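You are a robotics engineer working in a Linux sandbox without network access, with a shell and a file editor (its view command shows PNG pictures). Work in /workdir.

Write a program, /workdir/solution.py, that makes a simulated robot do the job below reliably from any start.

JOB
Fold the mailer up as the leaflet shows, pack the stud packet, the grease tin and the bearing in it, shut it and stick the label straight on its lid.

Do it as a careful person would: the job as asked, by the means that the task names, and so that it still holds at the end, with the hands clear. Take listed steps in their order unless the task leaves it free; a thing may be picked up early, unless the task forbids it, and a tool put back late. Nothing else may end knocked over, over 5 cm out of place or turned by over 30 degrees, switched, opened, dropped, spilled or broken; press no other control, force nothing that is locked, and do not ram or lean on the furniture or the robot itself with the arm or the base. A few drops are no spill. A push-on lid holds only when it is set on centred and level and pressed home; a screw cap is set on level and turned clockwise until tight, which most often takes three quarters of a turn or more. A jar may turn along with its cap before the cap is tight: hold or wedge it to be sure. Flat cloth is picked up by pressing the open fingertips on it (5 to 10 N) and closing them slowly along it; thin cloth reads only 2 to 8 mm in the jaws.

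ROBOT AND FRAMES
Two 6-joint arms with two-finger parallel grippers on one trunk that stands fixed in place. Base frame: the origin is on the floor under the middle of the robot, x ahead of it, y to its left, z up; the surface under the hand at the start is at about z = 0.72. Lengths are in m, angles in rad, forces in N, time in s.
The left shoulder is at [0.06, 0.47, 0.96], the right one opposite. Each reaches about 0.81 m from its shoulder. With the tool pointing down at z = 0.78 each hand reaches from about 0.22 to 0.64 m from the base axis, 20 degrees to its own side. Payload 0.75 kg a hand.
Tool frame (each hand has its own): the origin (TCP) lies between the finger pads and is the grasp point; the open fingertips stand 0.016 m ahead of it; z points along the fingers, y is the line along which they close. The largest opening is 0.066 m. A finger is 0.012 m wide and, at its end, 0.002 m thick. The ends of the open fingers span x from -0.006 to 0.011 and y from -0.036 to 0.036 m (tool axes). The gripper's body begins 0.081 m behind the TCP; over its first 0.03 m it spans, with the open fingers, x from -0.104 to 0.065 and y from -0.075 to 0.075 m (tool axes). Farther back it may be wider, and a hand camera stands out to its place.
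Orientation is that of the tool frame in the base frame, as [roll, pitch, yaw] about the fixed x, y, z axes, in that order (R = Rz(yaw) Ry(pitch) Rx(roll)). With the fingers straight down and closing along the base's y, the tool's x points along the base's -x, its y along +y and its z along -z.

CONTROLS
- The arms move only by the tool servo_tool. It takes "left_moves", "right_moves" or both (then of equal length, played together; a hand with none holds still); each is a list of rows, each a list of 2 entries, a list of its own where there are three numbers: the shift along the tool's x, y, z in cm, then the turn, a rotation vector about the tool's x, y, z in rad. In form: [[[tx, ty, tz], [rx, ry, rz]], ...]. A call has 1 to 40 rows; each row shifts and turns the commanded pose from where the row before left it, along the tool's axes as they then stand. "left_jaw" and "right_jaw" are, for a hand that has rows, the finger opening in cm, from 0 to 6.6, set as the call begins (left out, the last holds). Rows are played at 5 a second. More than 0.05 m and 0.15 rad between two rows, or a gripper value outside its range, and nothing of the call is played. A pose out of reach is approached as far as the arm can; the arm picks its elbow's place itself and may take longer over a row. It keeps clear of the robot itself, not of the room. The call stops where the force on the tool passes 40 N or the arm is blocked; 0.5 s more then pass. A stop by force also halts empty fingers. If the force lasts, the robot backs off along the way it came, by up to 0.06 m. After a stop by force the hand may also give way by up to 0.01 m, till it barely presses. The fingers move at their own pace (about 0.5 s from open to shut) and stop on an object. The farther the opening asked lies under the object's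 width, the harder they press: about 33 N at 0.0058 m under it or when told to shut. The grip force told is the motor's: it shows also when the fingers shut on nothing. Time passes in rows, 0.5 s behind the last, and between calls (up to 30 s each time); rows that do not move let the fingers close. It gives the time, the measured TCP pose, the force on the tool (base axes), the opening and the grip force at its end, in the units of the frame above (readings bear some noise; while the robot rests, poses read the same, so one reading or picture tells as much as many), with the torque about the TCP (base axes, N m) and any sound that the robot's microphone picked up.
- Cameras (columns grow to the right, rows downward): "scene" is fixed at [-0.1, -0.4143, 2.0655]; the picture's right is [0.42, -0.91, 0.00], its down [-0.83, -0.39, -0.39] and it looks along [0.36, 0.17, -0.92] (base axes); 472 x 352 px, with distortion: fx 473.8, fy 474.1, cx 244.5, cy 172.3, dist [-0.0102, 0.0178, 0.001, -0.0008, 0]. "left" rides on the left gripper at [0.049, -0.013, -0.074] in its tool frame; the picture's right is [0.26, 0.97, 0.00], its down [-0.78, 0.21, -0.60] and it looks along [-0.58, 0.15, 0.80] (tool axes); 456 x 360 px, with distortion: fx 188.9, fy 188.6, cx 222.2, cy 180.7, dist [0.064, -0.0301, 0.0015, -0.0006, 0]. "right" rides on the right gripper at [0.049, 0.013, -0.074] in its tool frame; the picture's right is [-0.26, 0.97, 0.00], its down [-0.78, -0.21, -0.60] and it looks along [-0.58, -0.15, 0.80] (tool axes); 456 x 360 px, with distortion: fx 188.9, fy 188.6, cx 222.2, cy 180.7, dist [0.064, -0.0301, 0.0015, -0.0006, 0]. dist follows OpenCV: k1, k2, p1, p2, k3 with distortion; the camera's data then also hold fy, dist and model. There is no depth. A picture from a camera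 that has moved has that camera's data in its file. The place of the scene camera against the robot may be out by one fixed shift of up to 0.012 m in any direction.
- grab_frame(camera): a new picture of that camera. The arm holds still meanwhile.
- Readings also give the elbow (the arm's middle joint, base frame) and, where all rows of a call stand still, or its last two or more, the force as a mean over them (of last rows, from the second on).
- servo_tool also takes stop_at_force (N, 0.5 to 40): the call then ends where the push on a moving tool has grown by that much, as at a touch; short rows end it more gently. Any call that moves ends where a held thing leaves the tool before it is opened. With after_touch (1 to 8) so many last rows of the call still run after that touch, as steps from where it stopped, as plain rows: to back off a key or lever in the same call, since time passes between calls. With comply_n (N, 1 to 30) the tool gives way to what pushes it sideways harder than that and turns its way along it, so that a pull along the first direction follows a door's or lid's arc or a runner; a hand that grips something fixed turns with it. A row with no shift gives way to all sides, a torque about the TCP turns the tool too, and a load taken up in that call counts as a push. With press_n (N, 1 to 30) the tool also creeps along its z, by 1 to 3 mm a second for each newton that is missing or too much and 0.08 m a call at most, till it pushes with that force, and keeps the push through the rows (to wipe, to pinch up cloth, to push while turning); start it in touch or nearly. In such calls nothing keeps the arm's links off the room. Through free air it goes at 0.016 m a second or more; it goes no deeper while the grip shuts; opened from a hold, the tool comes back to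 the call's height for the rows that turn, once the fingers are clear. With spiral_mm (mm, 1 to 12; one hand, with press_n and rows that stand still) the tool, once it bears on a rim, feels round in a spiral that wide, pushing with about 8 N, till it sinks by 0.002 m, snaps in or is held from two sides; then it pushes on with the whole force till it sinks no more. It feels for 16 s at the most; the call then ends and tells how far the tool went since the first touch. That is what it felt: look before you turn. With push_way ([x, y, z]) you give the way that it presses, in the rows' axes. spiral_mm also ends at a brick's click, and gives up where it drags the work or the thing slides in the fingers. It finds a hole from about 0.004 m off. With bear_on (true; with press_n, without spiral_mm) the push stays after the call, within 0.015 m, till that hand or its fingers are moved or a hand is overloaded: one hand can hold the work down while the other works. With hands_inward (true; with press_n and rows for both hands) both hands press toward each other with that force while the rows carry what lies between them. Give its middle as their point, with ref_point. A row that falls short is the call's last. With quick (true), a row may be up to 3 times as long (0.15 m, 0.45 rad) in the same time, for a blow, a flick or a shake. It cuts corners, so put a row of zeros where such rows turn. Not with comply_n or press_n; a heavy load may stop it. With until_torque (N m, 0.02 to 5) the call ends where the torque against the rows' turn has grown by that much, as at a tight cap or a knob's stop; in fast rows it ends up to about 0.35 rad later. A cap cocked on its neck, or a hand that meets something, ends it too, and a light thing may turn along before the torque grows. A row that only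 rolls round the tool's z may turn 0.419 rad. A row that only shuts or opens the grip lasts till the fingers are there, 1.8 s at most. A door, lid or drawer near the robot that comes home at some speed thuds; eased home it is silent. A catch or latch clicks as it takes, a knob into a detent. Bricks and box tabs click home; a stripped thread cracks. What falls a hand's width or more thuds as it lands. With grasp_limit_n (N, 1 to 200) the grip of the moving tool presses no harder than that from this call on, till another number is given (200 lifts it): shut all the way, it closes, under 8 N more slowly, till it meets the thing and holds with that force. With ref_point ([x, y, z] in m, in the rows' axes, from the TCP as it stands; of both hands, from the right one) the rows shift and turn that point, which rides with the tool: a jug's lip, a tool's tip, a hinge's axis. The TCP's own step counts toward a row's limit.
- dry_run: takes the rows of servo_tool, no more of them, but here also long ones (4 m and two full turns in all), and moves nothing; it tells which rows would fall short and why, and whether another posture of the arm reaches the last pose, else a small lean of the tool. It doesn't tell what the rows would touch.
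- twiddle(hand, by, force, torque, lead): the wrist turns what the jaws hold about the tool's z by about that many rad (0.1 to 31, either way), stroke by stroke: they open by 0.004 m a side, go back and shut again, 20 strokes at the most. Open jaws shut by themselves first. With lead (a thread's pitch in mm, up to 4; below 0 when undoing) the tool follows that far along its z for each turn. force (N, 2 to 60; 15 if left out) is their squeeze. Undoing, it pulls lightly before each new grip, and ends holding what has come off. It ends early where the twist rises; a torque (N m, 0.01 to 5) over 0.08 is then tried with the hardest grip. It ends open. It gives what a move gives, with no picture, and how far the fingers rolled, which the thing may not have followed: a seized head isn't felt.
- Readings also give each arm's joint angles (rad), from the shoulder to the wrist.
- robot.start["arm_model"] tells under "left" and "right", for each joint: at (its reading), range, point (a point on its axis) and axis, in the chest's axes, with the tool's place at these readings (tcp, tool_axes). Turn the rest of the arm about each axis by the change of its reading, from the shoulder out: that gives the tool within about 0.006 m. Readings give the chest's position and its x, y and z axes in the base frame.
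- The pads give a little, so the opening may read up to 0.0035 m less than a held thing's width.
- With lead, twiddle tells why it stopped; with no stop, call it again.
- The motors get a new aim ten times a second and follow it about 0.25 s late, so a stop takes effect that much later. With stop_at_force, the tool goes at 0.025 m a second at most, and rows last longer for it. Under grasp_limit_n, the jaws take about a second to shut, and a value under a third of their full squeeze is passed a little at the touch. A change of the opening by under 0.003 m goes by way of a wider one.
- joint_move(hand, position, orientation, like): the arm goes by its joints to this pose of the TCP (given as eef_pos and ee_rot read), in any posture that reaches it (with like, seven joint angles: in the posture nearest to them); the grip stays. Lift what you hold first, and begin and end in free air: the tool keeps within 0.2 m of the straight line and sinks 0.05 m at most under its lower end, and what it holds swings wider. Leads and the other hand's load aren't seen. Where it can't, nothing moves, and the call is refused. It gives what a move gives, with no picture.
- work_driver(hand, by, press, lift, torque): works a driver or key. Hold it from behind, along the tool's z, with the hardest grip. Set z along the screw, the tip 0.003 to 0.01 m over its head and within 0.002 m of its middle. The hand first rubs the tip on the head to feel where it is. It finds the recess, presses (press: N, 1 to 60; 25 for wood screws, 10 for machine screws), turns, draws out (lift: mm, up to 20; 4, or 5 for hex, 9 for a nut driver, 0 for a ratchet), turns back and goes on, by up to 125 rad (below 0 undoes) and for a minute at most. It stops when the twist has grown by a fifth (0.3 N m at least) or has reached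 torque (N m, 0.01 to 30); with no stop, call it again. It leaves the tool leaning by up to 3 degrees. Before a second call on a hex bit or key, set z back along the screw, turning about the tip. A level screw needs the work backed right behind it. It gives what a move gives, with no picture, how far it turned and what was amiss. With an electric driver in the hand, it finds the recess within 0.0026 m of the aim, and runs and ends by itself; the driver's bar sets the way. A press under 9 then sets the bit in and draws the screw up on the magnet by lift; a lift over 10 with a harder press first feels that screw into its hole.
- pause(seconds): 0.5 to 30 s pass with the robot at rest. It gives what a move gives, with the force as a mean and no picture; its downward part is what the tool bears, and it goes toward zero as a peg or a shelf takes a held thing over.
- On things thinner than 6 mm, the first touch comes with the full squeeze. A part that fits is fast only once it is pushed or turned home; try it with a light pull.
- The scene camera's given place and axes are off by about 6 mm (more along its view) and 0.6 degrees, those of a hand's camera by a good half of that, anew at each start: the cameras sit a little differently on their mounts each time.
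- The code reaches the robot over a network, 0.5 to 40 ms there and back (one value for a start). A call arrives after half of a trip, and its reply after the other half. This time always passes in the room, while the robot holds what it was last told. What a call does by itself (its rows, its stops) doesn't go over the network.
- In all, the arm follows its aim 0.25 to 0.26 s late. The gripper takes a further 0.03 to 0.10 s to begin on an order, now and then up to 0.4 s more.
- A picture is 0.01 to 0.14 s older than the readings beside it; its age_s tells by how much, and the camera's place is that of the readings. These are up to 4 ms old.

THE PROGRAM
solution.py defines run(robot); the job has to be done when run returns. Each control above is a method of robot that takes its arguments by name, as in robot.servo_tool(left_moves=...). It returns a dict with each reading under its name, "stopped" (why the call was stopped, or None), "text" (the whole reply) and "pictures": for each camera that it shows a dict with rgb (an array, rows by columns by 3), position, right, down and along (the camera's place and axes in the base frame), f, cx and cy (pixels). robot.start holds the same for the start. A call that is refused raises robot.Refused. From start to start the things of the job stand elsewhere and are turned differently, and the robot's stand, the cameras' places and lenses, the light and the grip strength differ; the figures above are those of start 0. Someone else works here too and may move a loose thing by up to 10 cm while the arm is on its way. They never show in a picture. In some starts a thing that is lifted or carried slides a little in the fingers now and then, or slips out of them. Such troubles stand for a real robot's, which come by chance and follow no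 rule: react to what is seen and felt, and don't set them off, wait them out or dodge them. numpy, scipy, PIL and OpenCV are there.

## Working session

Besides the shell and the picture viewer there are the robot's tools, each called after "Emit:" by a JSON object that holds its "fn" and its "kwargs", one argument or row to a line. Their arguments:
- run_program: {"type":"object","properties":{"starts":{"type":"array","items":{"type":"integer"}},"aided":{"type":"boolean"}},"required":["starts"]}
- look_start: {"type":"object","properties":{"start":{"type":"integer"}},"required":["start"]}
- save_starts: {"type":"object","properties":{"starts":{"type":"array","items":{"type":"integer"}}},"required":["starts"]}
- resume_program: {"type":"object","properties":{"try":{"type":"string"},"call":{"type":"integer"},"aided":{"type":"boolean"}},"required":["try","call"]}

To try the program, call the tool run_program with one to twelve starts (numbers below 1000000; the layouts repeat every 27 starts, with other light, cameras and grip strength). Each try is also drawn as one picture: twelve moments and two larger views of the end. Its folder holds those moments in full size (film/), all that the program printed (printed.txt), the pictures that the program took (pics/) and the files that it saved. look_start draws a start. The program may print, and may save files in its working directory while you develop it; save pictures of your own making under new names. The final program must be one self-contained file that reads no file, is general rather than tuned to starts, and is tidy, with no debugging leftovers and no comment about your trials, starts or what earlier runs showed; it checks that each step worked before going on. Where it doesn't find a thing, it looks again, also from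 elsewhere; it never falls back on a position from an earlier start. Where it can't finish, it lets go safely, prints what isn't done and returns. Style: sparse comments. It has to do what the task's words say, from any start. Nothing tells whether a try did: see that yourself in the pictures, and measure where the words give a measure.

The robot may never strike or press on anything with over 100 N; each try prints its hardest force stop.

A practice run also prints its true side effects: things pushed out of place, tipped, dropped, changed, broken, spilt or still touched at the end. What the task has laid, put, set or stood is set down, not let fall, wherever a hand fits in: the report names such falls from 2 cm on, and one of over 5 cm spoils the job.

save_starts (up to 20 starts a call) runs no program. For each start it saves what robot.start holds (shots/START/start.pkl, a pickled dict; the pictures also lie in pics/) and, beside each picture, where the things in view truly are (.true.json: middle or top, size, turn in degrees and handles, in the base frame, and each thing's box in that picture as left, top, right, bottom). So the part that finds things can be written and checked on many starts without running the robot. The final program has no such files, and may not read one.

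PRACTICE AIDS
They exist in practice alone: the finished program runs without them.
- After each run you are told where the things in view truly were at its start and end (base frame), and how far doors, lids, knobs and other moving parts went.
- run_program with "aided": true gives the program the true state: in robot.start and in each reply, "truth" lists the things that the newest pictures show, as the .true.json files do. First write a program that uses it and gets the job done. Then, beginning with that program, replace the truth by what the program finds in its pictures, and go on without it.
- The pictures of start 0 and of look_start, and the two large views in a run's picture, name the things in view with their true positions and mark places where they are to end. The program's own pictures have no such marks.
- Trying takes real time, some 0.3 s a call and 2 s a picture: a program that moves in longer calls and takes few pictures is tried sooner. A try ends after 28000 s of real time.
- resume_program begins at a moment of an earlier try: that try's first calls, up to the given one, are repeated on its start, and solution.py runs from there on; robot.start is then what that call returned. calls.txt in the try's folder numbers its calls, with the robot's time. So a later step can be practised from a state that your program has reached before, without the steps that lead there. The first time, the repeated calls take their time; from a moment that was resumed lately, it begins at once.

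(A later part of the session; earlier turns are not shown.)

View /workdir/v/s0.png

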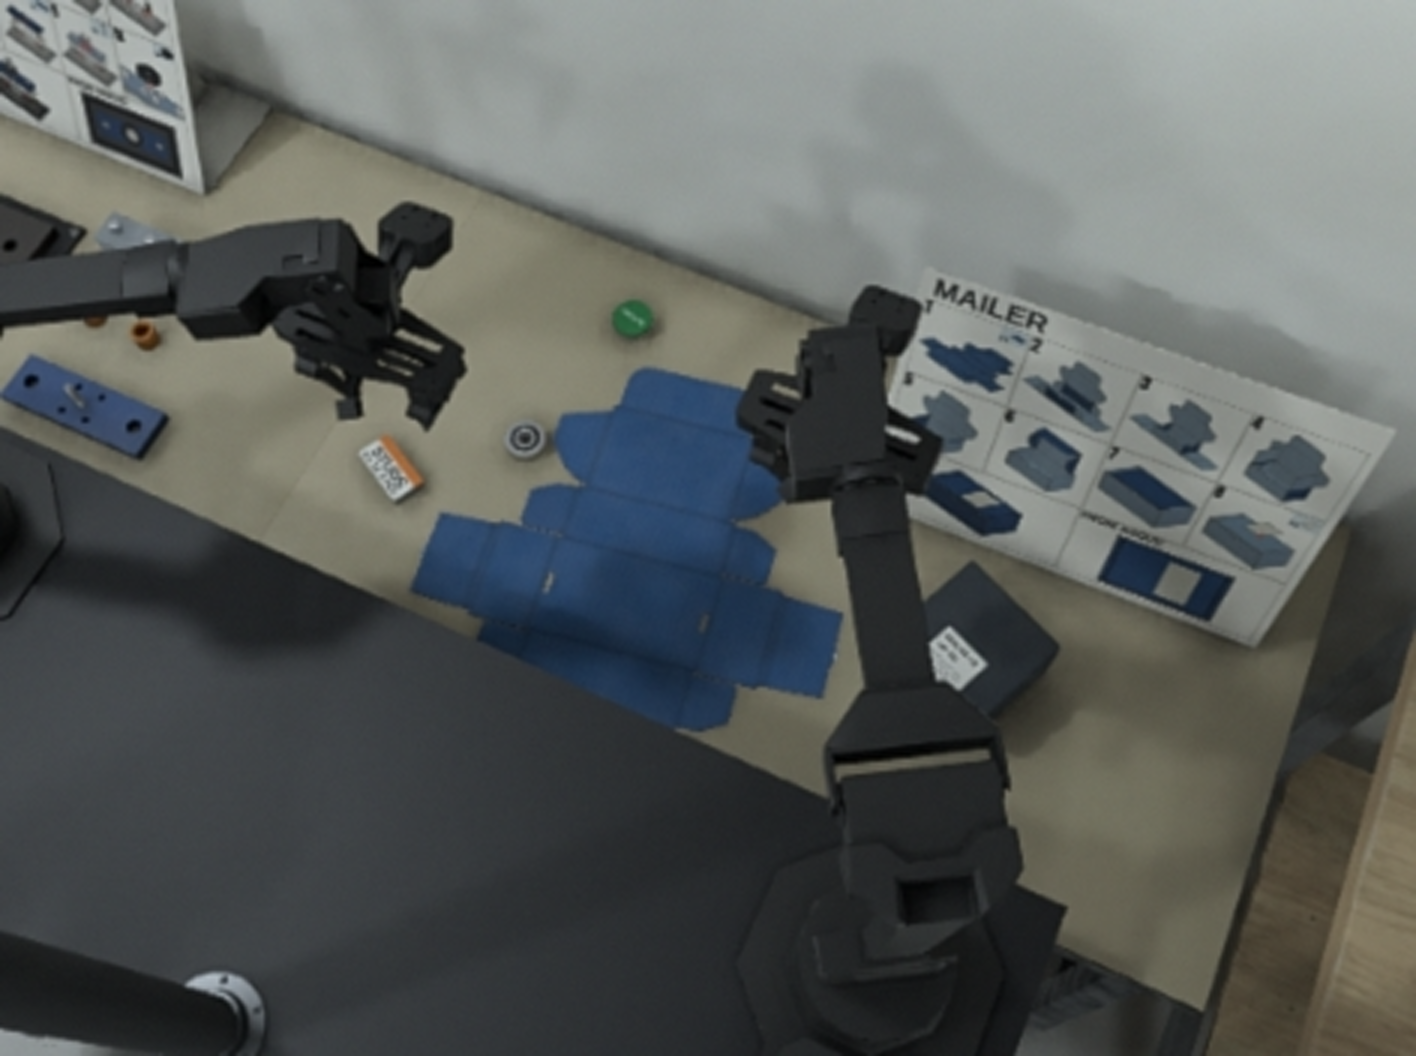

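View /workdir/v/r0.png

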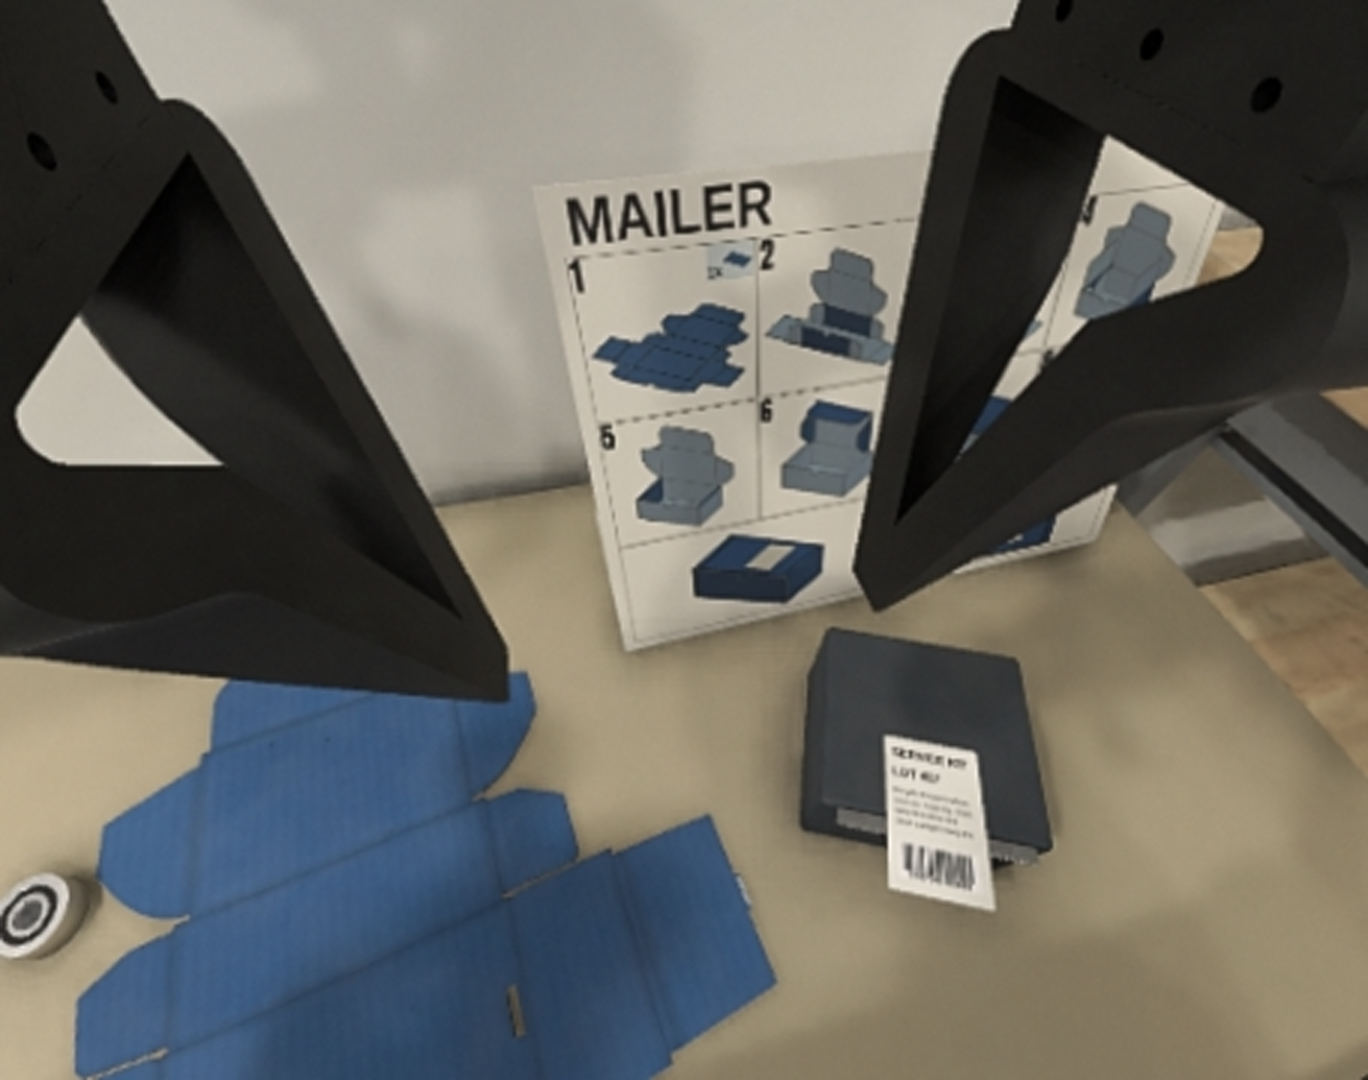

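View /workdir/v/all0.png

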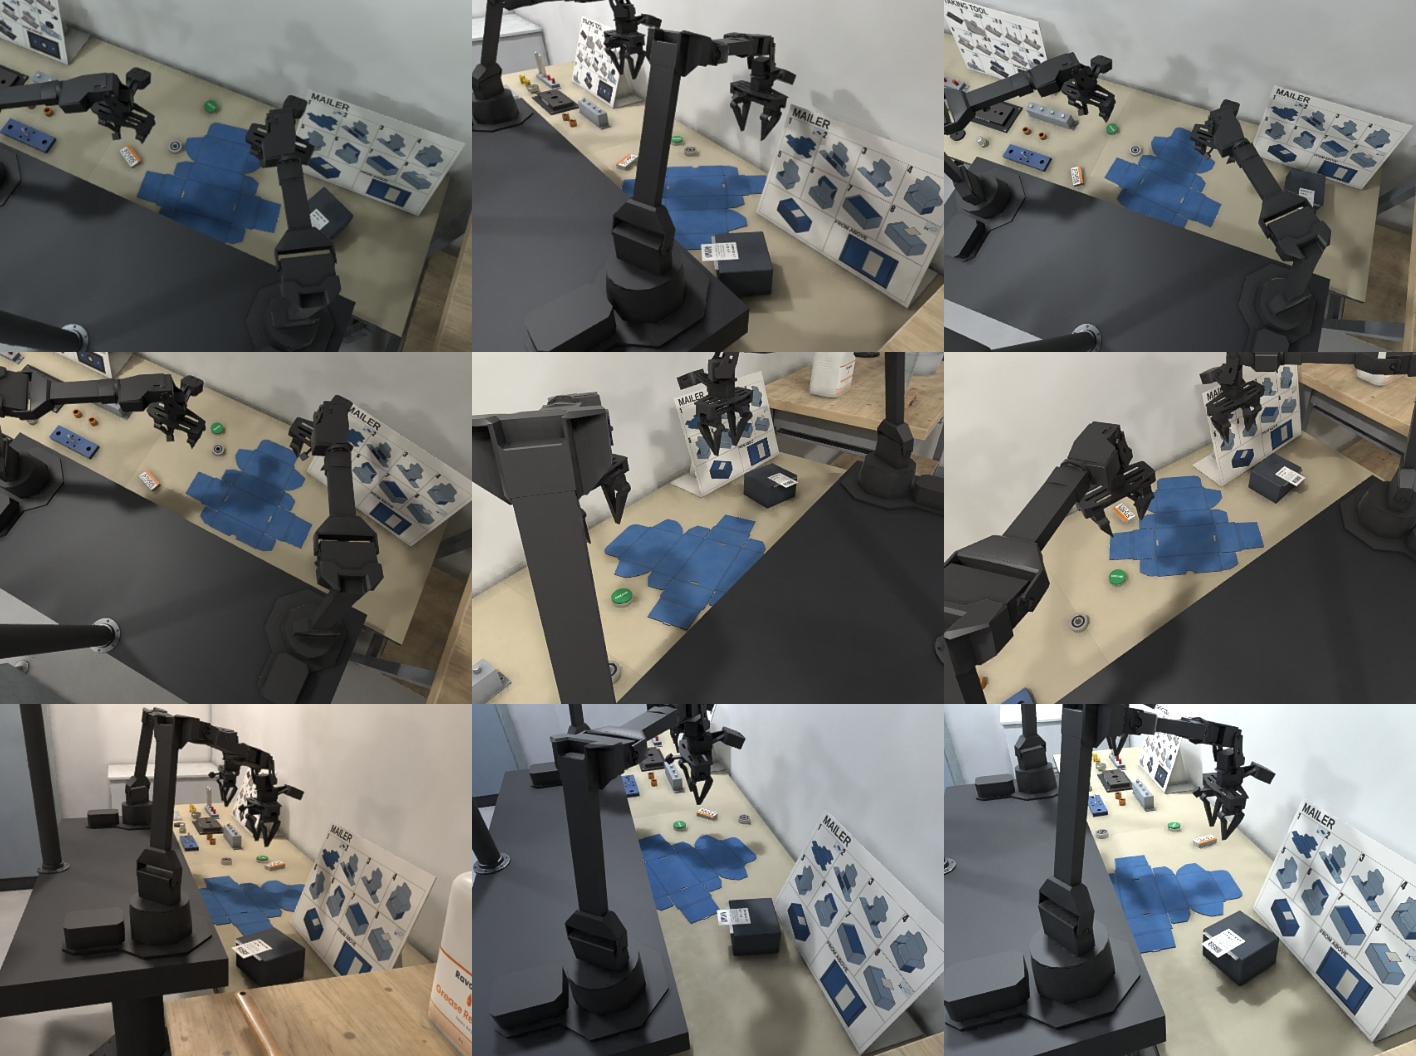

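View /workdir/v/all1.png

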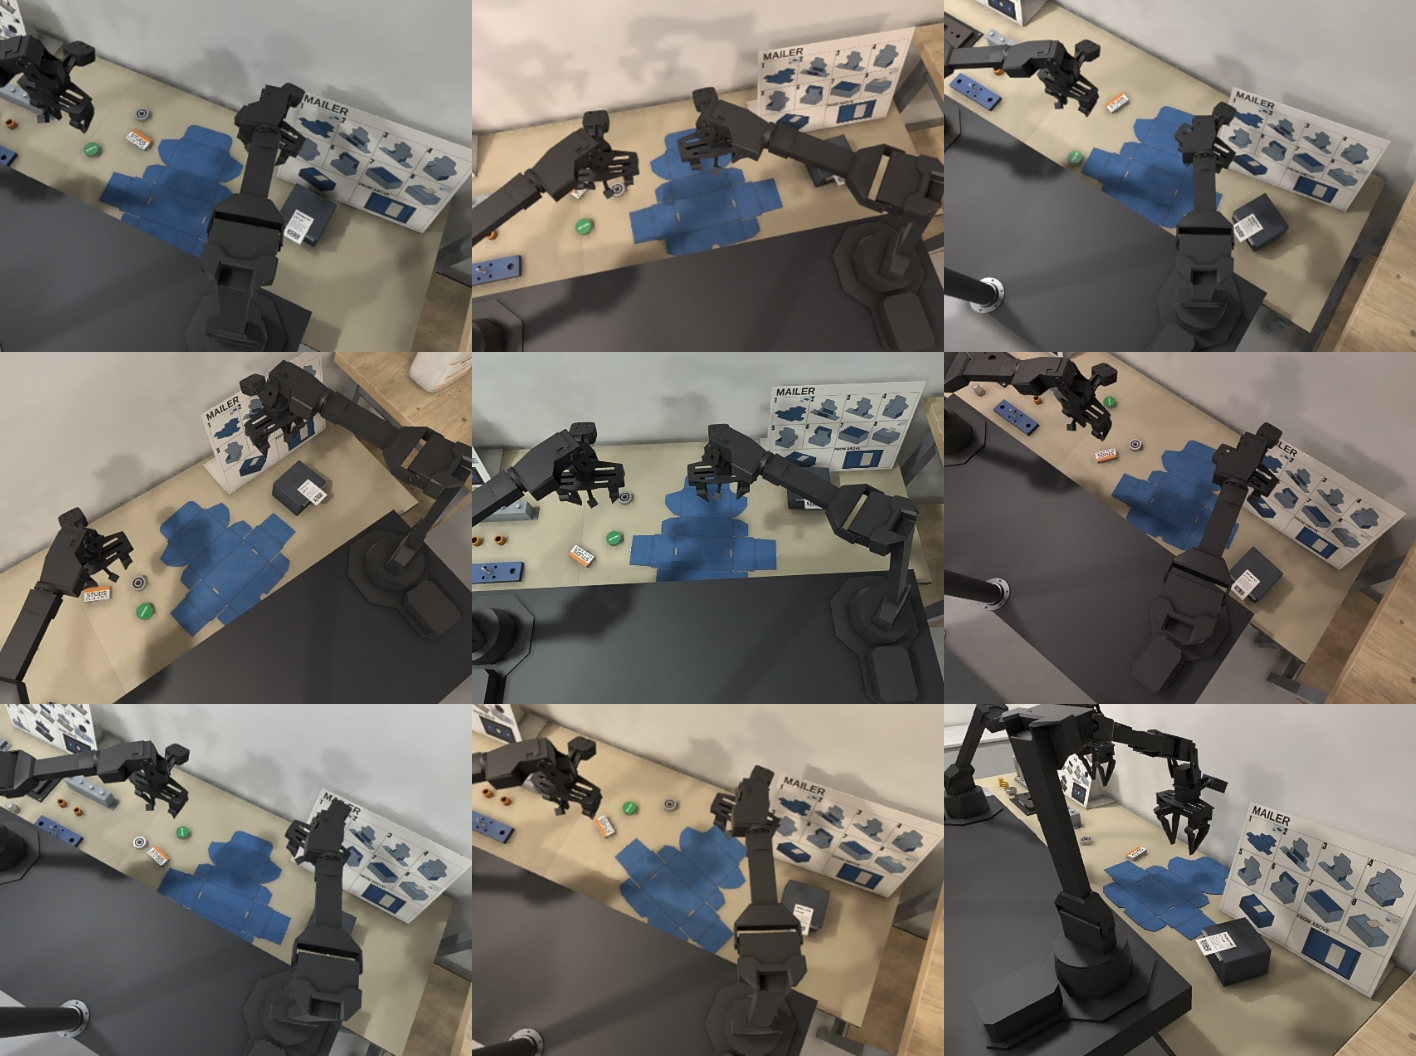

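View /workdir/v/all2.png

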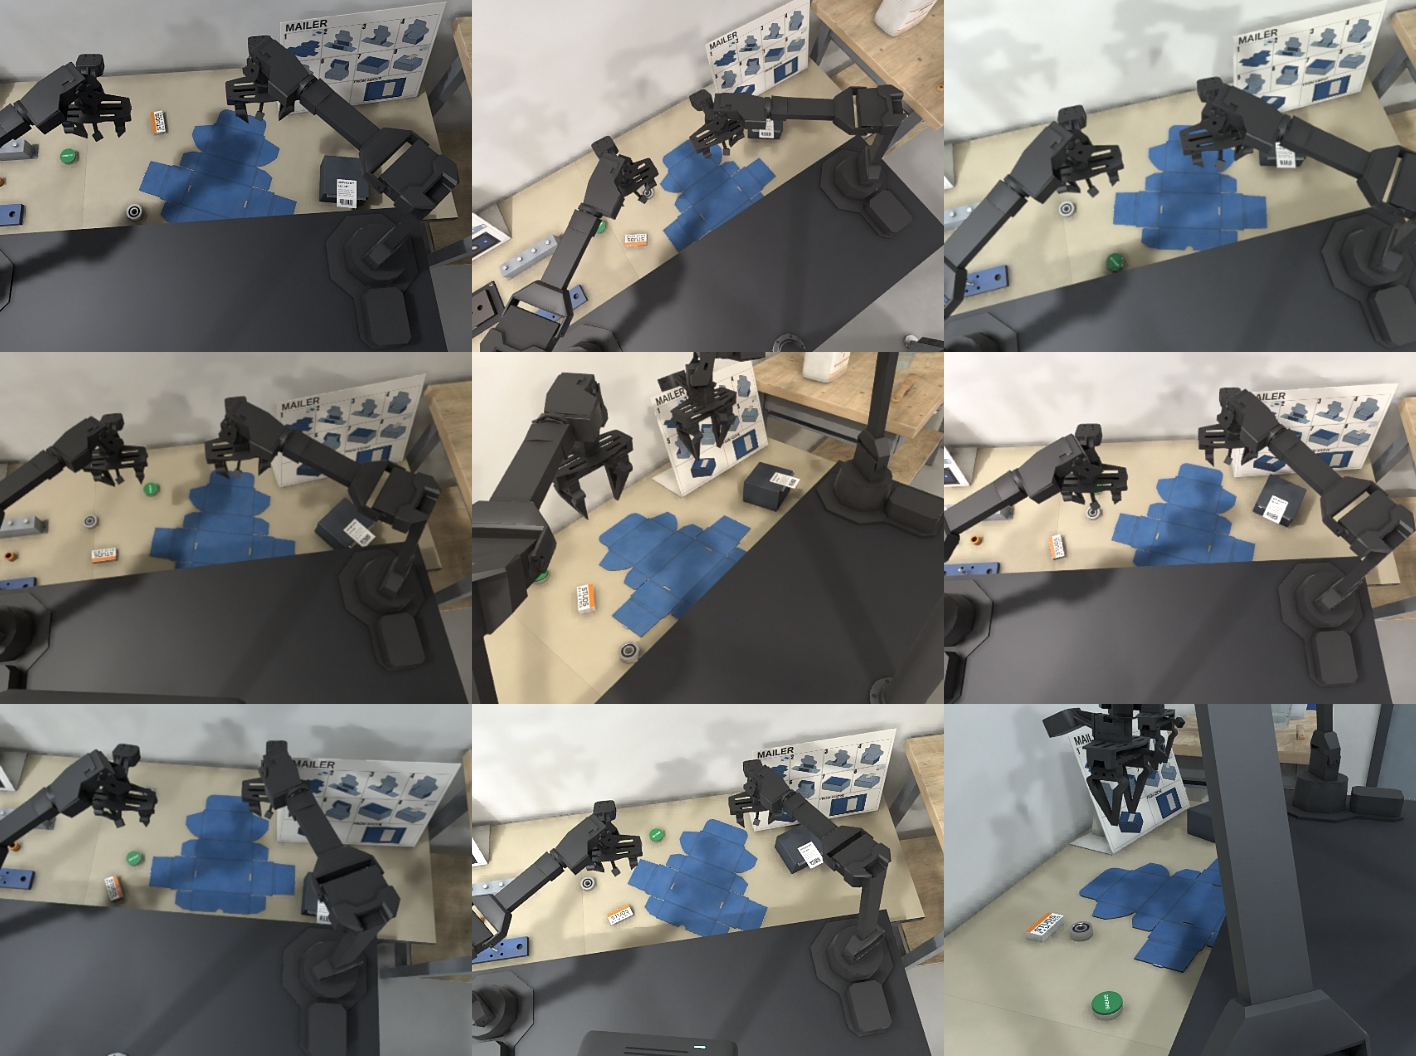

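```bash
cd /workdir; python3 -c "import mujoco; print(mujoco.__version__)"; python3 -c "
import json,numpy as np
al={}
for i in range(27):
    d={}
    for c in ['scene','left','right']:
        for t in json.load(open(f'shots/{i}/pics/000_{c}.true.json'))['things']: d[t['name']]=t
    m=d['mailer']; c=np.array(m['centre']); 
    y=np.radians(m['yaw'])
    if 'mailer left inner wall' in d and 'mailer right inner wall' in d:
        v=np.array(d['mailer right inner wall']['centre'])-d['mailer left inner wall']['centre']; y=np.arctan2(v[1],v[0])
    else: continue
    R=np.array([[np.cos(y),-np.sin(y),0],[np.sin(y),np.cos(y),0],[0,0,1]])
    for n,t in d.items():
        if n.startswith('mailer'):
            for k in ['centre','top','pivot','handles']:
                if k in t: al.setdefault((n,k),[]).append((np.array(t[k])-c)@R)
            if 'axis' in t: al.setdefault((n,'axis'),[]).append(np.array(t['axis'])@R/1000)
        else: al.setdefault((n,''),[]).append(np.zeros(1))
for k in sorted(al): print(k,len(al[k]),np.round(np.mean(al[k],0)*1000,1))
"
```

```text
3.10.0
('bearing', '') 11 [0.]
('grease tin', '') 11 [0.]
('label', '') 11 [0.]
('label feeder', '') 6 [0.]
('leaflet', '') 5 [0.]
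('mailer', 'centre') 11 [0. 0. 0.]
('mailer back wall', 'axis') 6 [ 1. -0.  0.]
('mailer back wall', 'centre') 6 [-0.  82.2  0. ]
('mailer back wall', 'pivot') 6 [ 0.  51.5  0. ]
('mailer front wall', 'axis') 3 [-1. -0.  0.]
('mailer front wall', 'centre') 3 [ -0.2 -81.4   0. ]
('mailer front wall', 'pivot') 3 [ -0.  -51.1   0. ]
('mailer inside', 'top') 11 [0.1 4.  2. ]
('mailer left back ear', 'axis') 4 [0. 1. 0.]
('mailer left back ear', 'centre') 4 [-107.3   80.8    0. ]
('mailer left back ear', 'handles') 4 [[-124.3   76.8    0. ]]
('mailer left back ear', 'pivot') 4 [-84.6  83.    0. ]
('mailer left front ear', 'axis') 1 [0. 1. 0.]
('mailer left front ear', 'centre') 1 [-106.9  -80.3    0. ]
('mailer left front ear', 'handles') 1 [[-124.5  -76.3    0. ]]
('mailer left front ear', 'pivot') 1 [-85. -83.   0.]
('mailer left inner wall', 'axis') 11 [0. 1. 0.]
('mailer left inner wall', 'centre') 11 [-1.859e+02  1.000e-01  0.000e+00]
('mailer left inner wall', 'handles') 11 [[-208.2    0.3    0. ]]
('mailer left inner wall', 'pivot') 11 [-1.56e+02  1.00e-01  0.00e+00]
('mailer left lid wing', 'axis') 3 [-0.  1.  0.]
('mailer left lid wing', 'centre') 3 [-98.8 162.6   0. ]
('mailer left lid wing', 'handles') 3 [[-120.9  172.4    0. ]]
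('mailer left lid wing', 'pivot') 3 [-76.8 160.8   0. ]
('mailer left outer wall', 'axis') 5 [0. 1. 0.]
('mailer left outer wall', 'centre') 5 [-1.187e+02  1.000e-01  0.000e+00]
('mailer left outer wall', 'pivot') 5 [-88.   0.   0.]
('mailer left wall top', 'axis') 8 [0. 1. 0.]
('mailer left wall top', 'centre') 8 [-152.7    0.2    0. ]
('mailer left wall top', 'pivot') 8 [-1.492e+02  1.000e-01  0.000e+00]
('mailer lid', 'axis') 3 [ 1. -0.  0.]
('mailer lid', 'centre') 3 [ -0.4 162.6   0. ]
('mailer lid', 'pivot') 3 [-1.000e-01  1.124e+02  0.000e+00]
('mailer right back ear', 'axis') 11 [-0. -1.  0.]
('mailer right back ear', 'centre') 11 [107.6  80.7   0. ]
('mailer right back ear', 'handles') 11 [[124.6  76.6   0. ]]
('mailer right back ear', 'pivot') 11 [84.9 83.   0. ]
('mailer right front ear', 'axis') 6 [-0. -1.  0.]
('mailer right front ear', 'centre') 6 [107.5 -80.3   0. ]
('mailer right front ear', 'handles') 6 [[124.6 -76.6   0. ]]
('mailer right front ear', 'pivot') 6 [ 85.  -82.7   0. ]
('mailer right inner wall', 'axis') 11 [-0. -1.  0.]
('mailer right inner wall', 'centre') 11 [1.86e+02 1.00e-01 0.00e+00]
('mailer right inner wall', 'handles') 11 [[ 2.083e+02 -1.000e-01  0.000e+00]]
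('mailer right inner wall', 'pivot') 11 [1.562e+02 1.000e-01 0.000e+00]
('mailer right lid wing', 'axis') 6 [-0. -1.  0.]
('mailer right lid wing', 'centre') 6 [ 99.3 162.7   0. ]
('mailer right lid wing', 'handles') 6 [[121.  172.6   0. ]]
('mailer right lid wing', 'pivot') 6 [ 77.  160.8   0. ]
('mailer right outer wall', 'axis') 10 [-0. -1.  0.]
('mailer right outer wall', 'centre') 10 [119.   0.   0.]
('mailer right outer wall', 'pivot') 10 [88.3 -0.   0. ]
('mailer right wall top', 'axis') 11 [-0. -1.  0.]
('mailer right wall top', 'centre') 11 [153.   0.   0.]
('mailer right wall top', 'pivot') 11 [1.494e+02 1.000e-01 0.000e+00]
('stud packet', '') 11 [0.]
```

```bash
cd /workdir; cat > solution.py <<'EOF'
import numpy as np, time, pickle, os
from scipy.spatial.transform import Rotation as Rot
def run(robot):
    s=robot.start
    print(s.keys(), os.getcwd())
    cmd={h:(np.array(s[h+'_eef_pos']),Rot.from_euler('xyz',s[h+'_ee_rot'])) for h in ('left','right')}
    def go(h,p,R,jaw=None):
        p0,R0=cmd[h]; p=np.array(p)
        rv=(R0.inv()*R).as_rotvec()
        n=int(max(1,np.ceil(np.linalg.norm(p-p0)/0.03),np.ceil(np.linalg.norm(rv)/0.12)))
        rows=[]
        for i in range(n):
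            Ri=R0*Rot.from_rotvec(rv*i/n)
            rows.append([list(map(float,Ri.inv().apply((p-p0)/n)*100)),list(map(float,rv/n))])
        kw={h+'_moves':rows}
        if jaw is not None: kw[h+'_jaw']=jaw
        t=time.time()
        r=robot.servo_tool(**kw)
        cmd[h]=(p,R)
        print('go',h,p,'err',np.round(np.array(r[h+'_eef_pos'])-p,4),np.round((R.inv()*Rot.from_euler('xyz',r[h+'_ee_rot'])).as_rotvec(),3),r['stopped'],list(r['pictures']),round(time.time()-t,2),r['time'],r[h+'_ft_force'])
        return r
    D=Rot.from_euler('xyz',[np.pi,0,np.pi])
    def O(yaw=0,pitch=0,roll=0): return Rot.from_euler('xyz',[roll,pitch,yaw],degrees=True)*D
    r=go('right',[0.36,-0.42,1.02],O(0,-20))
    print(r['text']); print(r.keys())
    r=robot.grab_frame(camera='right'); print(r['text']); print(r.keys()); print(r.get('truth'))
    for y in (-0.36,-0.45,-0.54):
        go('right',[0.47,y,0.95],O(0,-25)); robot.grab_frame(camera='right')
    for y in (-0.54,-0.45,-0.36):
        go('right',[0.47,y,0.86],O(0,-25)); robot.grab_frame(camera='right')
    go('right',[0.36,-0.3,0.95],O(0,0))
    go('left',[0.3,0.3,1.0],O(0,0))
    for x,y in ((0.3,-0.25),(0.3,-0.11),(0.45,-0.11),(0.55,-0.1)):
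        go('right',[x,y,0.85],O(0,15)); r=robot.grab_frame(camera='right'); print([t['name'] for t in r['truth']])
    r=robot.grab_frame(camera='scene');print([t['name'] for t in r['truth']])
    go('right',[0.4,-0.11,0.98],O(0,20)); r=robot.grab_frame(camera='right'); print(r['truth'])
    go('right',[0.4,-0.11,0.98],O(0,20),jaw=0); r=robot.grab_frame(camera='right')
    go('right',[0.35,-0.05,0.85],O(0,0),jaw=0)
    go('left',[0.35,0.15,0.85],O(-90,-50)); robot.grab_frame(camera='left')
    go('right',[0.35,-0.05,0.85],O(90,0),jaw=3); robot.grab_frame(camera='left')
    print(robot.dry_run(right_moves=[[[0,0,30],[0,0,0]],[[30,0,0],[0,0,0]]]))
EOF
```

```text
(no output)
```

Emit:
{"fn": "run_program", "kwargs": {
  "starts": [0],
  "aided": true
}}

```text
start 0: the program ran to its end; ended at 31 s after 35 calls; force stops 0; side effects: none; picture: runs/003_start0/film.png
truly, at the start (base frame, m): mailer middle [0.301, -0.114, 0.721], turned -81.0 degrees; stud packet middle [0.33, 0.173, 0.728], turned -118.0 degrees; mailer inside top [0.305, -0.114, 0.723], turned -81.0 degrees; grease tin middle [0.597, 0.024, 0.728], turned -102.0 degrees; bearing middle [0.418, 0.061, 0.728], turned 3.0 degrees; label middle [0.34, -0.428, 0.795], turned -114.0 degrees; mailer left inner wall middle [0.27, 0.069, 0.721], turned to -0.0 degrees (shut 90.0, open 0.0); mailer left wall top middle [0.276, 0.036, 0.721], turned to -0.0 degrees (shut 90.0, open 0.0); mailer right inner wall middle [0.332, -0.298, 0.721], turned to -0.0 degrees (shut 90.0, open 0.0); mailer left outer wall middle [0.281, 0.003, 0.721], turned to -0.0 degrees (shut 90.0, open 0.0); label feeder middle [0.381, -0.447, 0.757], turned -114.0 degrees; mailer right wall top middle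 [0.326, -0.265, 0.721], turned to -0.0 degrees (shut 90.0, open 0.0); mailer right outer wall middle [0.321, -0.232, 0.721], turned to -0.0 degrees (shut 90.0, open 0.0); mailer left back ear middle [0.363, 0.005, 0.721], turned to 0.0 degrees (shut 90.0, open 0.0); mailer right back ear middle [0.398, -0.207, 0.721], turned to 0.0 degrees (shut 90.0, open 0.0); mailer left front ear middle [0.204, -0.022, 0.721], turned to -0.0 degrees (shut 90.0, open 0.0)
truly, at the end (base frame, m): mailer middle [0.301, -0.114, 0.721], turned -81.0 degrees; stud packet middle [0.33, 0.173, 0.728], turned -118.0 degrees; mailer inside top [0.305, -0.114, 0.723], turned -81.0 degrees; grease tin middle [0.597, 0.024, 0.728], turned -102.0 degrees; bearing middle [0.418, 0.061, 0.728], turned 3.0 degrees; label middle [0.34, -0.428, 0.795], turned -114.0 degrees; mailer left outer wall middle [0.281, 0.003, 0.721], turned to -0.0 degrees (shut 90.0, open 0.0); mailer left front ear middle [0.204, -0.022, 0.721], turned to -0.0 degrees (shut 90.0, open 0.0); mailer left wall top middle [0.276, 0.036, 0.721], turned to -0.0 degrees (shut 90.0, open 0.0); mailer left back ear middle [0.363, 0.005, 0.721], turned to 0.0 degrees (shut 90.0, open 0.0); mailer front wall middle [0.22, -0.128, 0.721], turned to 0.0 degrees (shut 90.0, open 0.0); mailer back wall middle [0.382, -0.101, 0.721], turned to -0.0 degrees (shut 90.0, open 0.0); mailer left inner wall middle [0.27, 0.069, 0.721], turned to -0.0 degrees (shut 90.0, open 0.0); mailer left lid wing middle [0.445, 0.01, 0.721], turned to 0.0 degrees (shut 90.0, open 0.0); mailer lid middle [0.461, -0.088, 0.721], turned to -0.0 degrees (shut 90.0, open 0.0); mailer right outer wall middle [0.321, -0.232, 0.721], turned to -0.0 degrees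 (shut 90.0, open 0.0)
truly, parts that move: mailer left inner wall turns from 90 (shut) to 0 (open) degrees: -0 at the start, -0 to -0 on the way, -0 at the end; mailer left wall top turns from 90 (shut) to 0 (open) degrees: -0 at the start, -0 to -0 on the way, -0 at the end; mailer right inner wall turns from 90 (shut) to 0 (open) degrees: -0 at the start, -0 to -0 on the way, -0 at the end; mailer left outer wall turns from 90 (shut) to 0 (open) degrees: -0 at the start, -0 to -0 on the way, -0 at the end; mailer right wall top turns from 90 (shut) to 0 (open) degrees: -0 at the start, -0 to -0 on the way, -0 at the end; mailer right outer wall turns from 90 (shut) to 0 (open) degrees: -0 at the start, -0 to -0 on the way, -0 at the end; mailer left back ear turns from 90 (shut) to 0 (open) degrees: 0 at the start, 0 to 0 on the way, 0 at the end; mailer right back ear turns from 90 (shut) to 0 (open) degrees: 0 at the start, 0 to 0 on the way, 0 at the end
': 'mailer inside', 'top': [0.305, -0.114, 0.723], 'size': [0.132, 0.076], 'yaw': -81.0}, {'name': 'grease tin', 'centre': [0.597, 0.024, 0.728], 'size': [0.045, 0.045, 0.016], 'yaw': -102.0, 'tilt': 0, 'foot_top_z': [0.72, 0.736]}, {'name': 'bearing', 'centre': [0.418, 0.061, 0.728], 'size': [0.042, 0.042, 0.016], 'yaw': 3.0, 'tilt': 0, 'foot_top_z': [0.72, 0.736]}, {'name': 'label', 'centre': [0.34, -0.428, 0.795], 'size': [0.05, 0.075, 0.0], 'yaw': -114.0, 'tilt': 0, 'foot_top_z': [0.795, 0.796]}, {'name': 'mailer left outer wall', 'centre': [0.281, 0.003, 0.721], 'moves': 'turns', 'axis': [0.99, 0.16, 0.0], 'pivot': [0.286, -0.027, 0.721], 'now': -0.0, 'shut_open': [90.0, 0.0]}, {'name': 'mailer left front ear', 'centre': [0.204, -0.022, 0.721], 'handles': [[0.205, -0.004, 0.721]], 'moves': 'turns', 'axis':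 [0.99, 0.16, 0.0], 'pivot': [0.205, -0.044, 0.721], 'now': -0.0, 'shut_open': [90.0, 0.0]}, {'name': 'mailer left wall top', 'centre': [0.276, 0.036, 0.721], 'moves': 'turns', 'axis': [0.99, 0.16, 0.0], 'pivot': [0.276, 0.033, 0.721], 'now': -0.0, 'shut_open': [90.0, 0.0]}, {'name': 'mailer left back ear', 'centre': [0.363, 0.005, 0.721], 'handles': [[0.356, 0.021, 0.721]], 'moves': 'turns', 'axis': [0.99, 0.16, 0.0], 'pivot': [0.369, -0.017, 0.721], 'now': 0.0, 'shut_open': [90.0, 0.0]}, {'name': 'mailer front wall', 'centre': [0.22, -0.128, 0.721], 'moves': 'turns', 'axis': [-0.16, 0.99, 0.0], 'pivot': [0.25, -0.123, 0.721], 'now': 0.0, 'shut_open': [90.0, 0.0]}, {'name': 'mailer back wall', 'centre': [0.382, -0.101, 0.721], 'moves': 'turns', 'axis': [0.16, -0.99, 0.0], 'pivot': [0.352, -0.106, 0.721], 'now': -0.0, 'shut_open': [90.0, 0.0]}, {'name': 'mailer left inner wall', 'centre': [0.27, 0.069, 0.721], 'handles': [[0.267, 0.091, 0.721]], 'moves': 'turns', 'axis': [0.99, 0.16, 0.0], 'pivot': [0.275, 0.039, 0.721], 'now': -0.0, 'shut_open': [90.0, 0.0]}, {'name': 'mailer left lid wing', 'centre': [0.445, 0.01, 0.721], 'handles': [[0.451, 0.033, 0.721]], 'moves': 'turns', 'axis': [0.99, 0.16, 0.0], 'pivot': [0.447, -0.012, 0.721], 'now': 0.0, 'shut_open': [90.0, 0.0]}, {'name': 'mailer lid', 'centre': [0.461, -0.088, 0.721], 'moves': 'turns', 'axis': [0.16, -0.99, 0.0], 'pivot': [0.412, -0.096, 0.721], 'now': -0.0, 'shut_open': [90.0, 0.0]}, {'name': 'mailer right outer wall', 'centre': [0.321, -0.232, 0.721], 'moves': 'turns', 'axis': [-0.99, -0.16, 0.0], 'pivot': [0.315, -0.202, 0.721], 'now': -0.0, 'shut_open': [90.0, 0.0]}], 'pictures': {}}
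```

```bash
cd /workdir; ls -R runs | head -70 | tr '\n' ' '; cut -c1-330 runs/003_start0/printed.txt; head -5 runs/003_start0/calls.txt | cut -c1-300
```

```text
runs: 003_start0  runs/003_start0: calls.txt film film.png pics printed.txt solution.py  runs/003_start0/film: 00_0s.png 01_6s.png 02_6s.png 03_11s.png 04_11s.png 05_17s.png 06_17s.png 07_20s.png 08_20s.png 09_28s.png 10_28s.png 11_31s.png  runs/003_start0/pics: 000_left.json 000_left.png 000_right.json 000_right.png 000_scene.json 000_scene.png 002_right.json 002_right.png 004_right.json 004_right.png 006_right.json 006_right.png 009_right.json 009_right.png 011_right.json 011_right.png 013_right.json 013_right.png 015_right.json 015_right.png 020_right.json 020_right.png 023_right.json 023_right.png 025_right.json 025_right.png 027_right.json 027_right.png 028_scene.json 028_scene.png 030_right.json 030_right.png 032_right.json 032_right.png 036_left.json 036_left.png 038_left.json 038_left.png dict_keys(['stopped', 'text', 'time', 'left_eef_pos', 'left_ee_rot', 'left_ft_force', 'left_ft_torque', 'left_opening', 'left_grip_force', 'left_joint angles', 'left_elbow', 'right_eef_pos', 'right_ee_rot', 'right_ft_force', 'right_ft_torque', 'right_opening', 'right_grip_force', 'right_joint angles', 'right_elbow', 'chest posit
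go right [ 0.36 -0.42  1.02] err [ 0.0005 -0.0001  0.    ] [-0.004  0.005  0.005] None [] 1.31 1.5 [2.9, 0.7, 1.2]
time: 1.5
left_eef_pos: [0.2819, 0.0642, 1.0416]
left_ee_rot: [3.121, -0.011, 3.138]
left_ft_force: [-0.8, 0.4, -1.0]
left_ft_torque: [0.04, -0.01, 0.0]
left_opening: 0.066
left_grip_force: 0.1
left_joint angles: [1.07, 0.387, 0.0, 1.098, 0.0, 1.681, 1.065]
left_elbow: [0.1414, 0.3226, 1.2132]
right_eef_pos: [0.3605, -0.4201, 1.02]
right_ee_rot: [3.136, 0.344, 3.136]
right_ft_force: [2.9, 0.7, 1.2]
right_ft_torque: [0.01, 0.05, -0.03]
right_opening: 0.066
right_grip_force: 0.1
right_joint angles: [0.208, -0.384, 0.0, 2.131, -0.075, 1.059, 0.237]
right_elbow: [0.0037, -0.4836, 1.2593]
right joints allow a turn about the tool's z of: [2.793, -3.142]
chest position: [-0.0001, -0.0, 0.96]
chest axes: [[1.0, 0.0, 0.0], [0.0, 1.0, 0.0], [0.0, 0.0, 1.0]]
dict_keys(['stopped', 'text', 'time', 'left_eef_pos', 'left_ee_rot', 'left_ft_force', 'left_ft_torque', 'left_opening', 'left_grip_force', 'left_joint angles', 'left_elbow', 'right_eef_pos', 'right_ee_rot', 'right_ft_force', 'right_ft_torque', 'right_opening', 'right_grip_force', 'right_joint angles', 'right_elbow', "right joint
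taken
dict_keys(['stopped', 'text', 'taken', 'truth', 'pictures'])
[{'name': 'mailer', 'centre': [0.301, -0.114, 0.721], 'size': [0.176, 0.103, 0.003], 'yaw': -81.0, 'tilt': 0, 'foot_top_z': [0.72, 0.723]}, {'name': 'stud packet', 'centre': [0.33, 0.173, 0.728], 'size': [0.07, 0.036, 0.016], 'yaw': -118.0, 'tilt': 0, 'foot_top_z': [0.72, 0.736]}, {'name': 'mailer inside', 'top': [0.305, -0.114,
go right [ 0.47 -0.36  0.95] err [-0.0038 -0.0023 -0.0021] [-0.003  0.01   0.001] None [] 0.82 3.1 [-3.8, -1.8, 0.3]
go right [ 0.47 -0.45  0.95] err [ 0.0007  0.002  -0.0036] [-0.009  0.014  0.003] None [] 1.06 4.4 [4.2, 0.7, -0.3]
go right [ 0.47 -0.54  0.95] err [-0.0018  0.0039 -0.0018] [-0.013  0.007  0.005] None [] 1.06 5.8 [-2.5, 1.7, -0.9]
go right [ 0.47 -0.54  0.86] err [0.0027 0.0036 0.0037] [-0.014 -0.004  0.003] None [] 1.03 6.9 [1.4, 0.5, 2.0]
go right [ 0.47 -0.45  0.86] err [-0.0007  0.0018 -0.0039] [-0.009  0.013  0.003] None [] 0.91 8.3 [4.4, 0.2, -1.2]
go right [ 0.47 -0.36  0.86] err [-0.0023  0.0007 -0.0007] [-0.006  0.005  0.001] None [] 1.15 9.6 [-3.5, -1.4, -0.1]
go right [ 0.36 -0.3   0.95] err [-0.0002 -0.0019 -0.0083] [0.007 0.014 0.002] None [] 1.18 11.4 [-0.2, 0.1, -2.4]
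go left [0.3 0.3 1. ] err [ 0.0009 -0.0015  0.0004] [0.004 0.002 0.001] None [] 2.03 13.7 [2.4, -2.5, 1.7]
go right [ 0.3  -0.25  0.85] err [0.0052 0.0012 0.0033] [-0.005 -0.012  0.003] None [] 1.08 15.2 [0.2, 0.3, 1.2]
['mailer', 'stud packet', 'mailer inside', 'grease tin', 'bearing', 'label', 'mailer right outer wall', 'mailer right wall top', 'mailer right inner wall', 'mailer right front ear', 'mailer right back ear', 'mailer front wall', 'mailer back wall', 'mailer right lid wing', 'label feeder', 'mailer lid']
go right [ 0.3  -0.11  0.85] err [ 0.0021 -0.0049  0.0017] [ 0.007 -0.006 -0.003] None [] 1.01 16.8 [-3.2, -4.8, 0.9]
['mailer', 'stud packet', 'mailer inside', 'grease tin', 'bearing', 'label', 'mailer back wall', 'mailer front wall', 'mailer right outer wall', 'mailer left outer wall', 'mailer right back ear', 'mailer right front ear', 'mailer left back ear', 'mailer left front ear', 'mailer right wall top', 'mailer left wall top']
go right [ 0.45 -0.11  0.85] err [-0.0013 -0.0012 -0.0003] [0.004 0.001 0.005] None [] 1.04 18.5 [-5.8, -4.9, -0.7]
['mailer', 'stud packet', 'mailer inside', 'grease tin', 'bearing', 'label', 'mailer lid', 'mailer back wall', 'mailer right lid wing', 'mailer tuck flap', 'mailer right back ear', 'mailer left lid wing', 'mailer left back ear', 'mailer right outer wall', 'mailer right wall top', 'mailer left outer wall']
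go right [ 0.55 -0.1   0.85] err [-0.0637 -0.0084 -0.0003] [ 0.005  0.    -0.005] None [] 0.61 19.5 [-3.4, -1.5, 1.0]
['mailer', 'stud packet', 'mailer inside', 'grease tin', 'bearing', 'label', 'mailer lid', 'mailer tuck flap', 'mailer right lid wing', 'mailer back wall', 'mailer left lid wing', 'mailer right back ear', 'mailer left back ear', 'mailer right outer wall', 'mailer right wall top', 'mailer left outer wall']
['mailer', 'stud packet', 'mailer inside', 'grease tin', 'bearing', 'label', 'mailer lid', 'mailer tuck flap', 'mailer right lid wing', 'mailer back wall', 'mailer left lid wing', 'mailer right back ear', 'mailer left back ear', 'mailer right outer wall', 'mailer right wall top', 'mailer left outer wall']
go right [ 0.4  -0.11  0.98] err [-0.0601 -0.006  -0.0065] [ 0.006 -0.002  0.007] None [] 1.04 21.6 [5.2, 4.0, 0.1]
[{'name': 'mailer', 'centre': [0.301, -0.114, 0.721], 'size': [0.176, 0.103, 0.003], 'yaw': -81.0, 'tilt': 0, 'foot_top_z': [0.72, 0.723]}, {'name': 'stud packet', 'centre': [0.33, 0.173, 0.728], 'size': [0.07, 0.036, 0.016], 'yaw': -118.0, 'tilt': 0, 'foot_top_z': [0.72, 0.736]}, {'name': 'mailer inside', 'top': [0.305, -0.114,
go right [ 0.4  -0.11  0.98] err [-0.0612 -0.0073 -0.0064] [0.014 0.004 0.01 ] None [] 0.61 22.7 [2.3, 2.3, -0.5]
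go right [ 0.35 -0.05  0.85] err [-0.0629 -0.0058  0.0028] [-0.002 -0.007 -0.006] None [] 1.32 24.4 [-0.1, -0.1, 1.7]
go left [0.35 0.15 0.85] err [-0.0045 -0.0015  0.0015] [ 0.005 -0.003 -0.005] None [] 1.7 28.0 [-3.3, 0.7, 1.1]
go right [ 0.35 -0.05  0.85] err [-0.0628 -0.0072  0.0006] [0.009 0.003 0.01 ] None [] 1.53 31.3 [-0.5, -0.3, 1.3]
{'stopped': None, 'text': 'right hand would fall short: row 1 (row 1: joint 2 at its end (1 is at the shoulder); short by 0.006 m and 0.0 rad; another posture of the arm reaches the last pose)', 'right hand would fall short': 'row 1 (row 1: joint 2 at its end (1 is at the shoulder); short by 0.006 m and 0.0 rad; another posture 
1 1.5 s servo_tool
2 1.6 s grab_frame
3 3.1 s servo_tool
4 3.1 s grab_frame
5 4.4 s servo_tool
```

View /workdir/runs/003_start0/film.png

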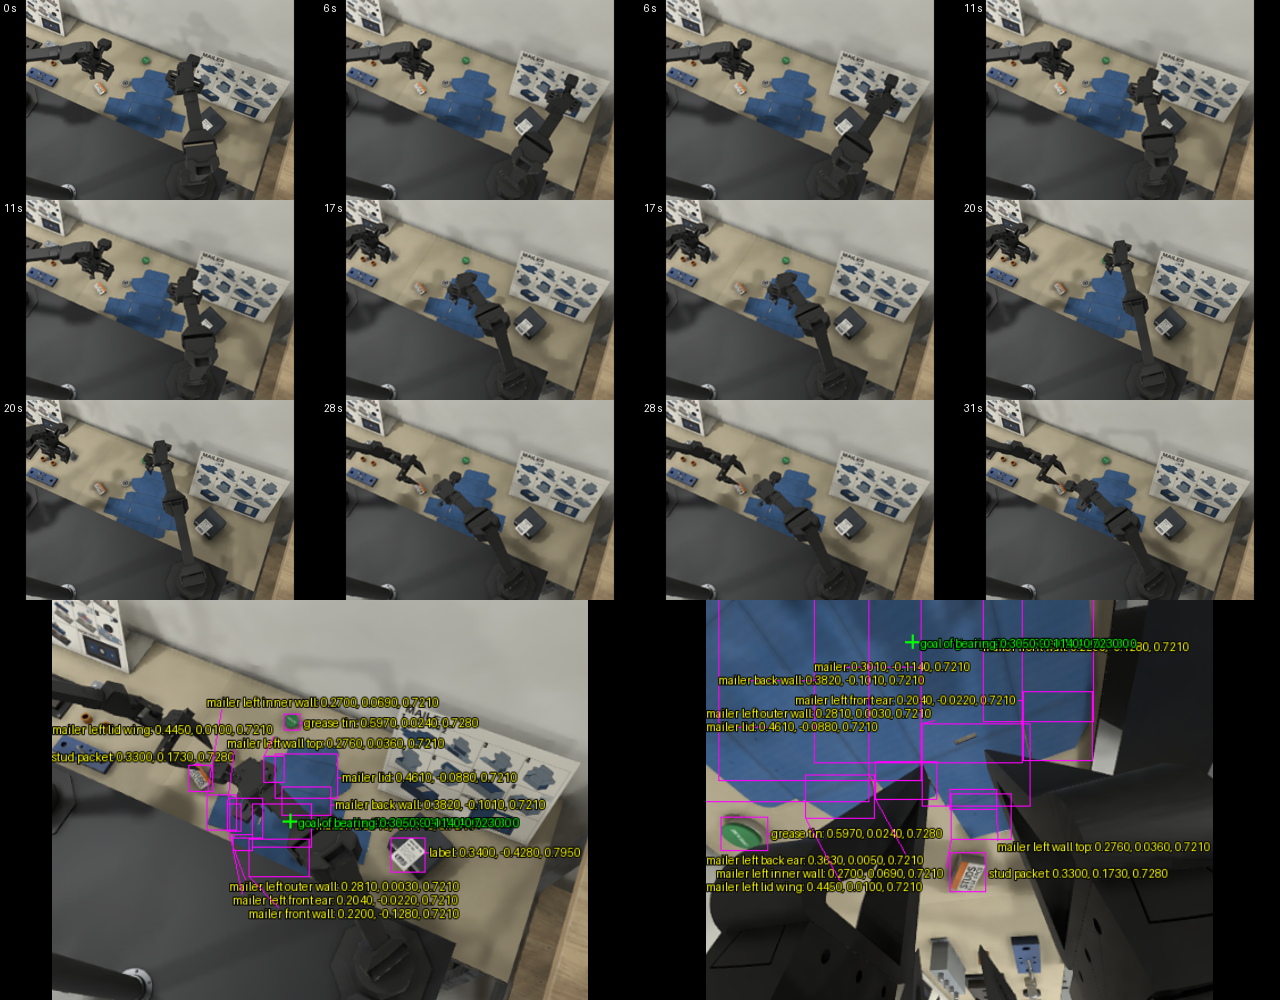

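```bash
cd /workdir; cat > mont.py <<'EOF'
import sys,glob,cv2,numpy as np,os
# usage: mont.py out cols scale files...
def mont(out,files,cols=3,scale=1.0):
    ims=[]
    for f in files:
        im=cv2.imread(f) if isinstance(f,str) else f
        if isinstance(f,str):
            if 'left' in os.path.basename(f) or 'right' in os.path.basename(f): im=im[::-1,::-1].copy()
        im=cv2.resize(im,None,fx=scale,fy=scale,interpolation=cv2.INTER_CUBIC if scale>=1 else cv2.INTER_AREA)
        if isinstance(f,str): cv2.putText(im,os.path.basename(f)[:-4],(3,14),0,0.5,(0,255,255),1)
        ims.append(im)
    H=max(i.shape[0] for i in ims);W=max(i.shape[1] for i in ims)
    rows=(len(ims)+cols-1)//cols
    o=np.zeros((rows*H,cols*W,3),np.uint8)
    for k,i in enumerate(ims): o[k//cols*H:k//cols*H+i.shape[0],k%cols*W:k%cols*W+i.shape[1]]=i
    cv2.imwrite(out,o)
if __name__=='__main__':
    mont(sys.argv[1],sys.argv[4:],int(sys.argv[2]),float(sys.argv[3]))
EOF
P=runs/003_start0/pics; python3 mont.py v/a.png 2 1.6 $P/004_right.png $P/006_right.png $P/009_right.png $P/011_right.png $P/013_right.png $P/015_right.png;  python3 mont.py v/b.png 3 1.1 $P/020_right.png $P/023_right.png $P/025_right.png $P/027_right.png $P/030_right.png $P/032_right.png $P/036_left.png $P/038_left.png; head -1 runs/003_start0/printed.txt | cut -c330-
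```

```text
tion', 'chest axes', 'truth', 'pictures', 'arm_model']) /workdir/runs/003_start0
```

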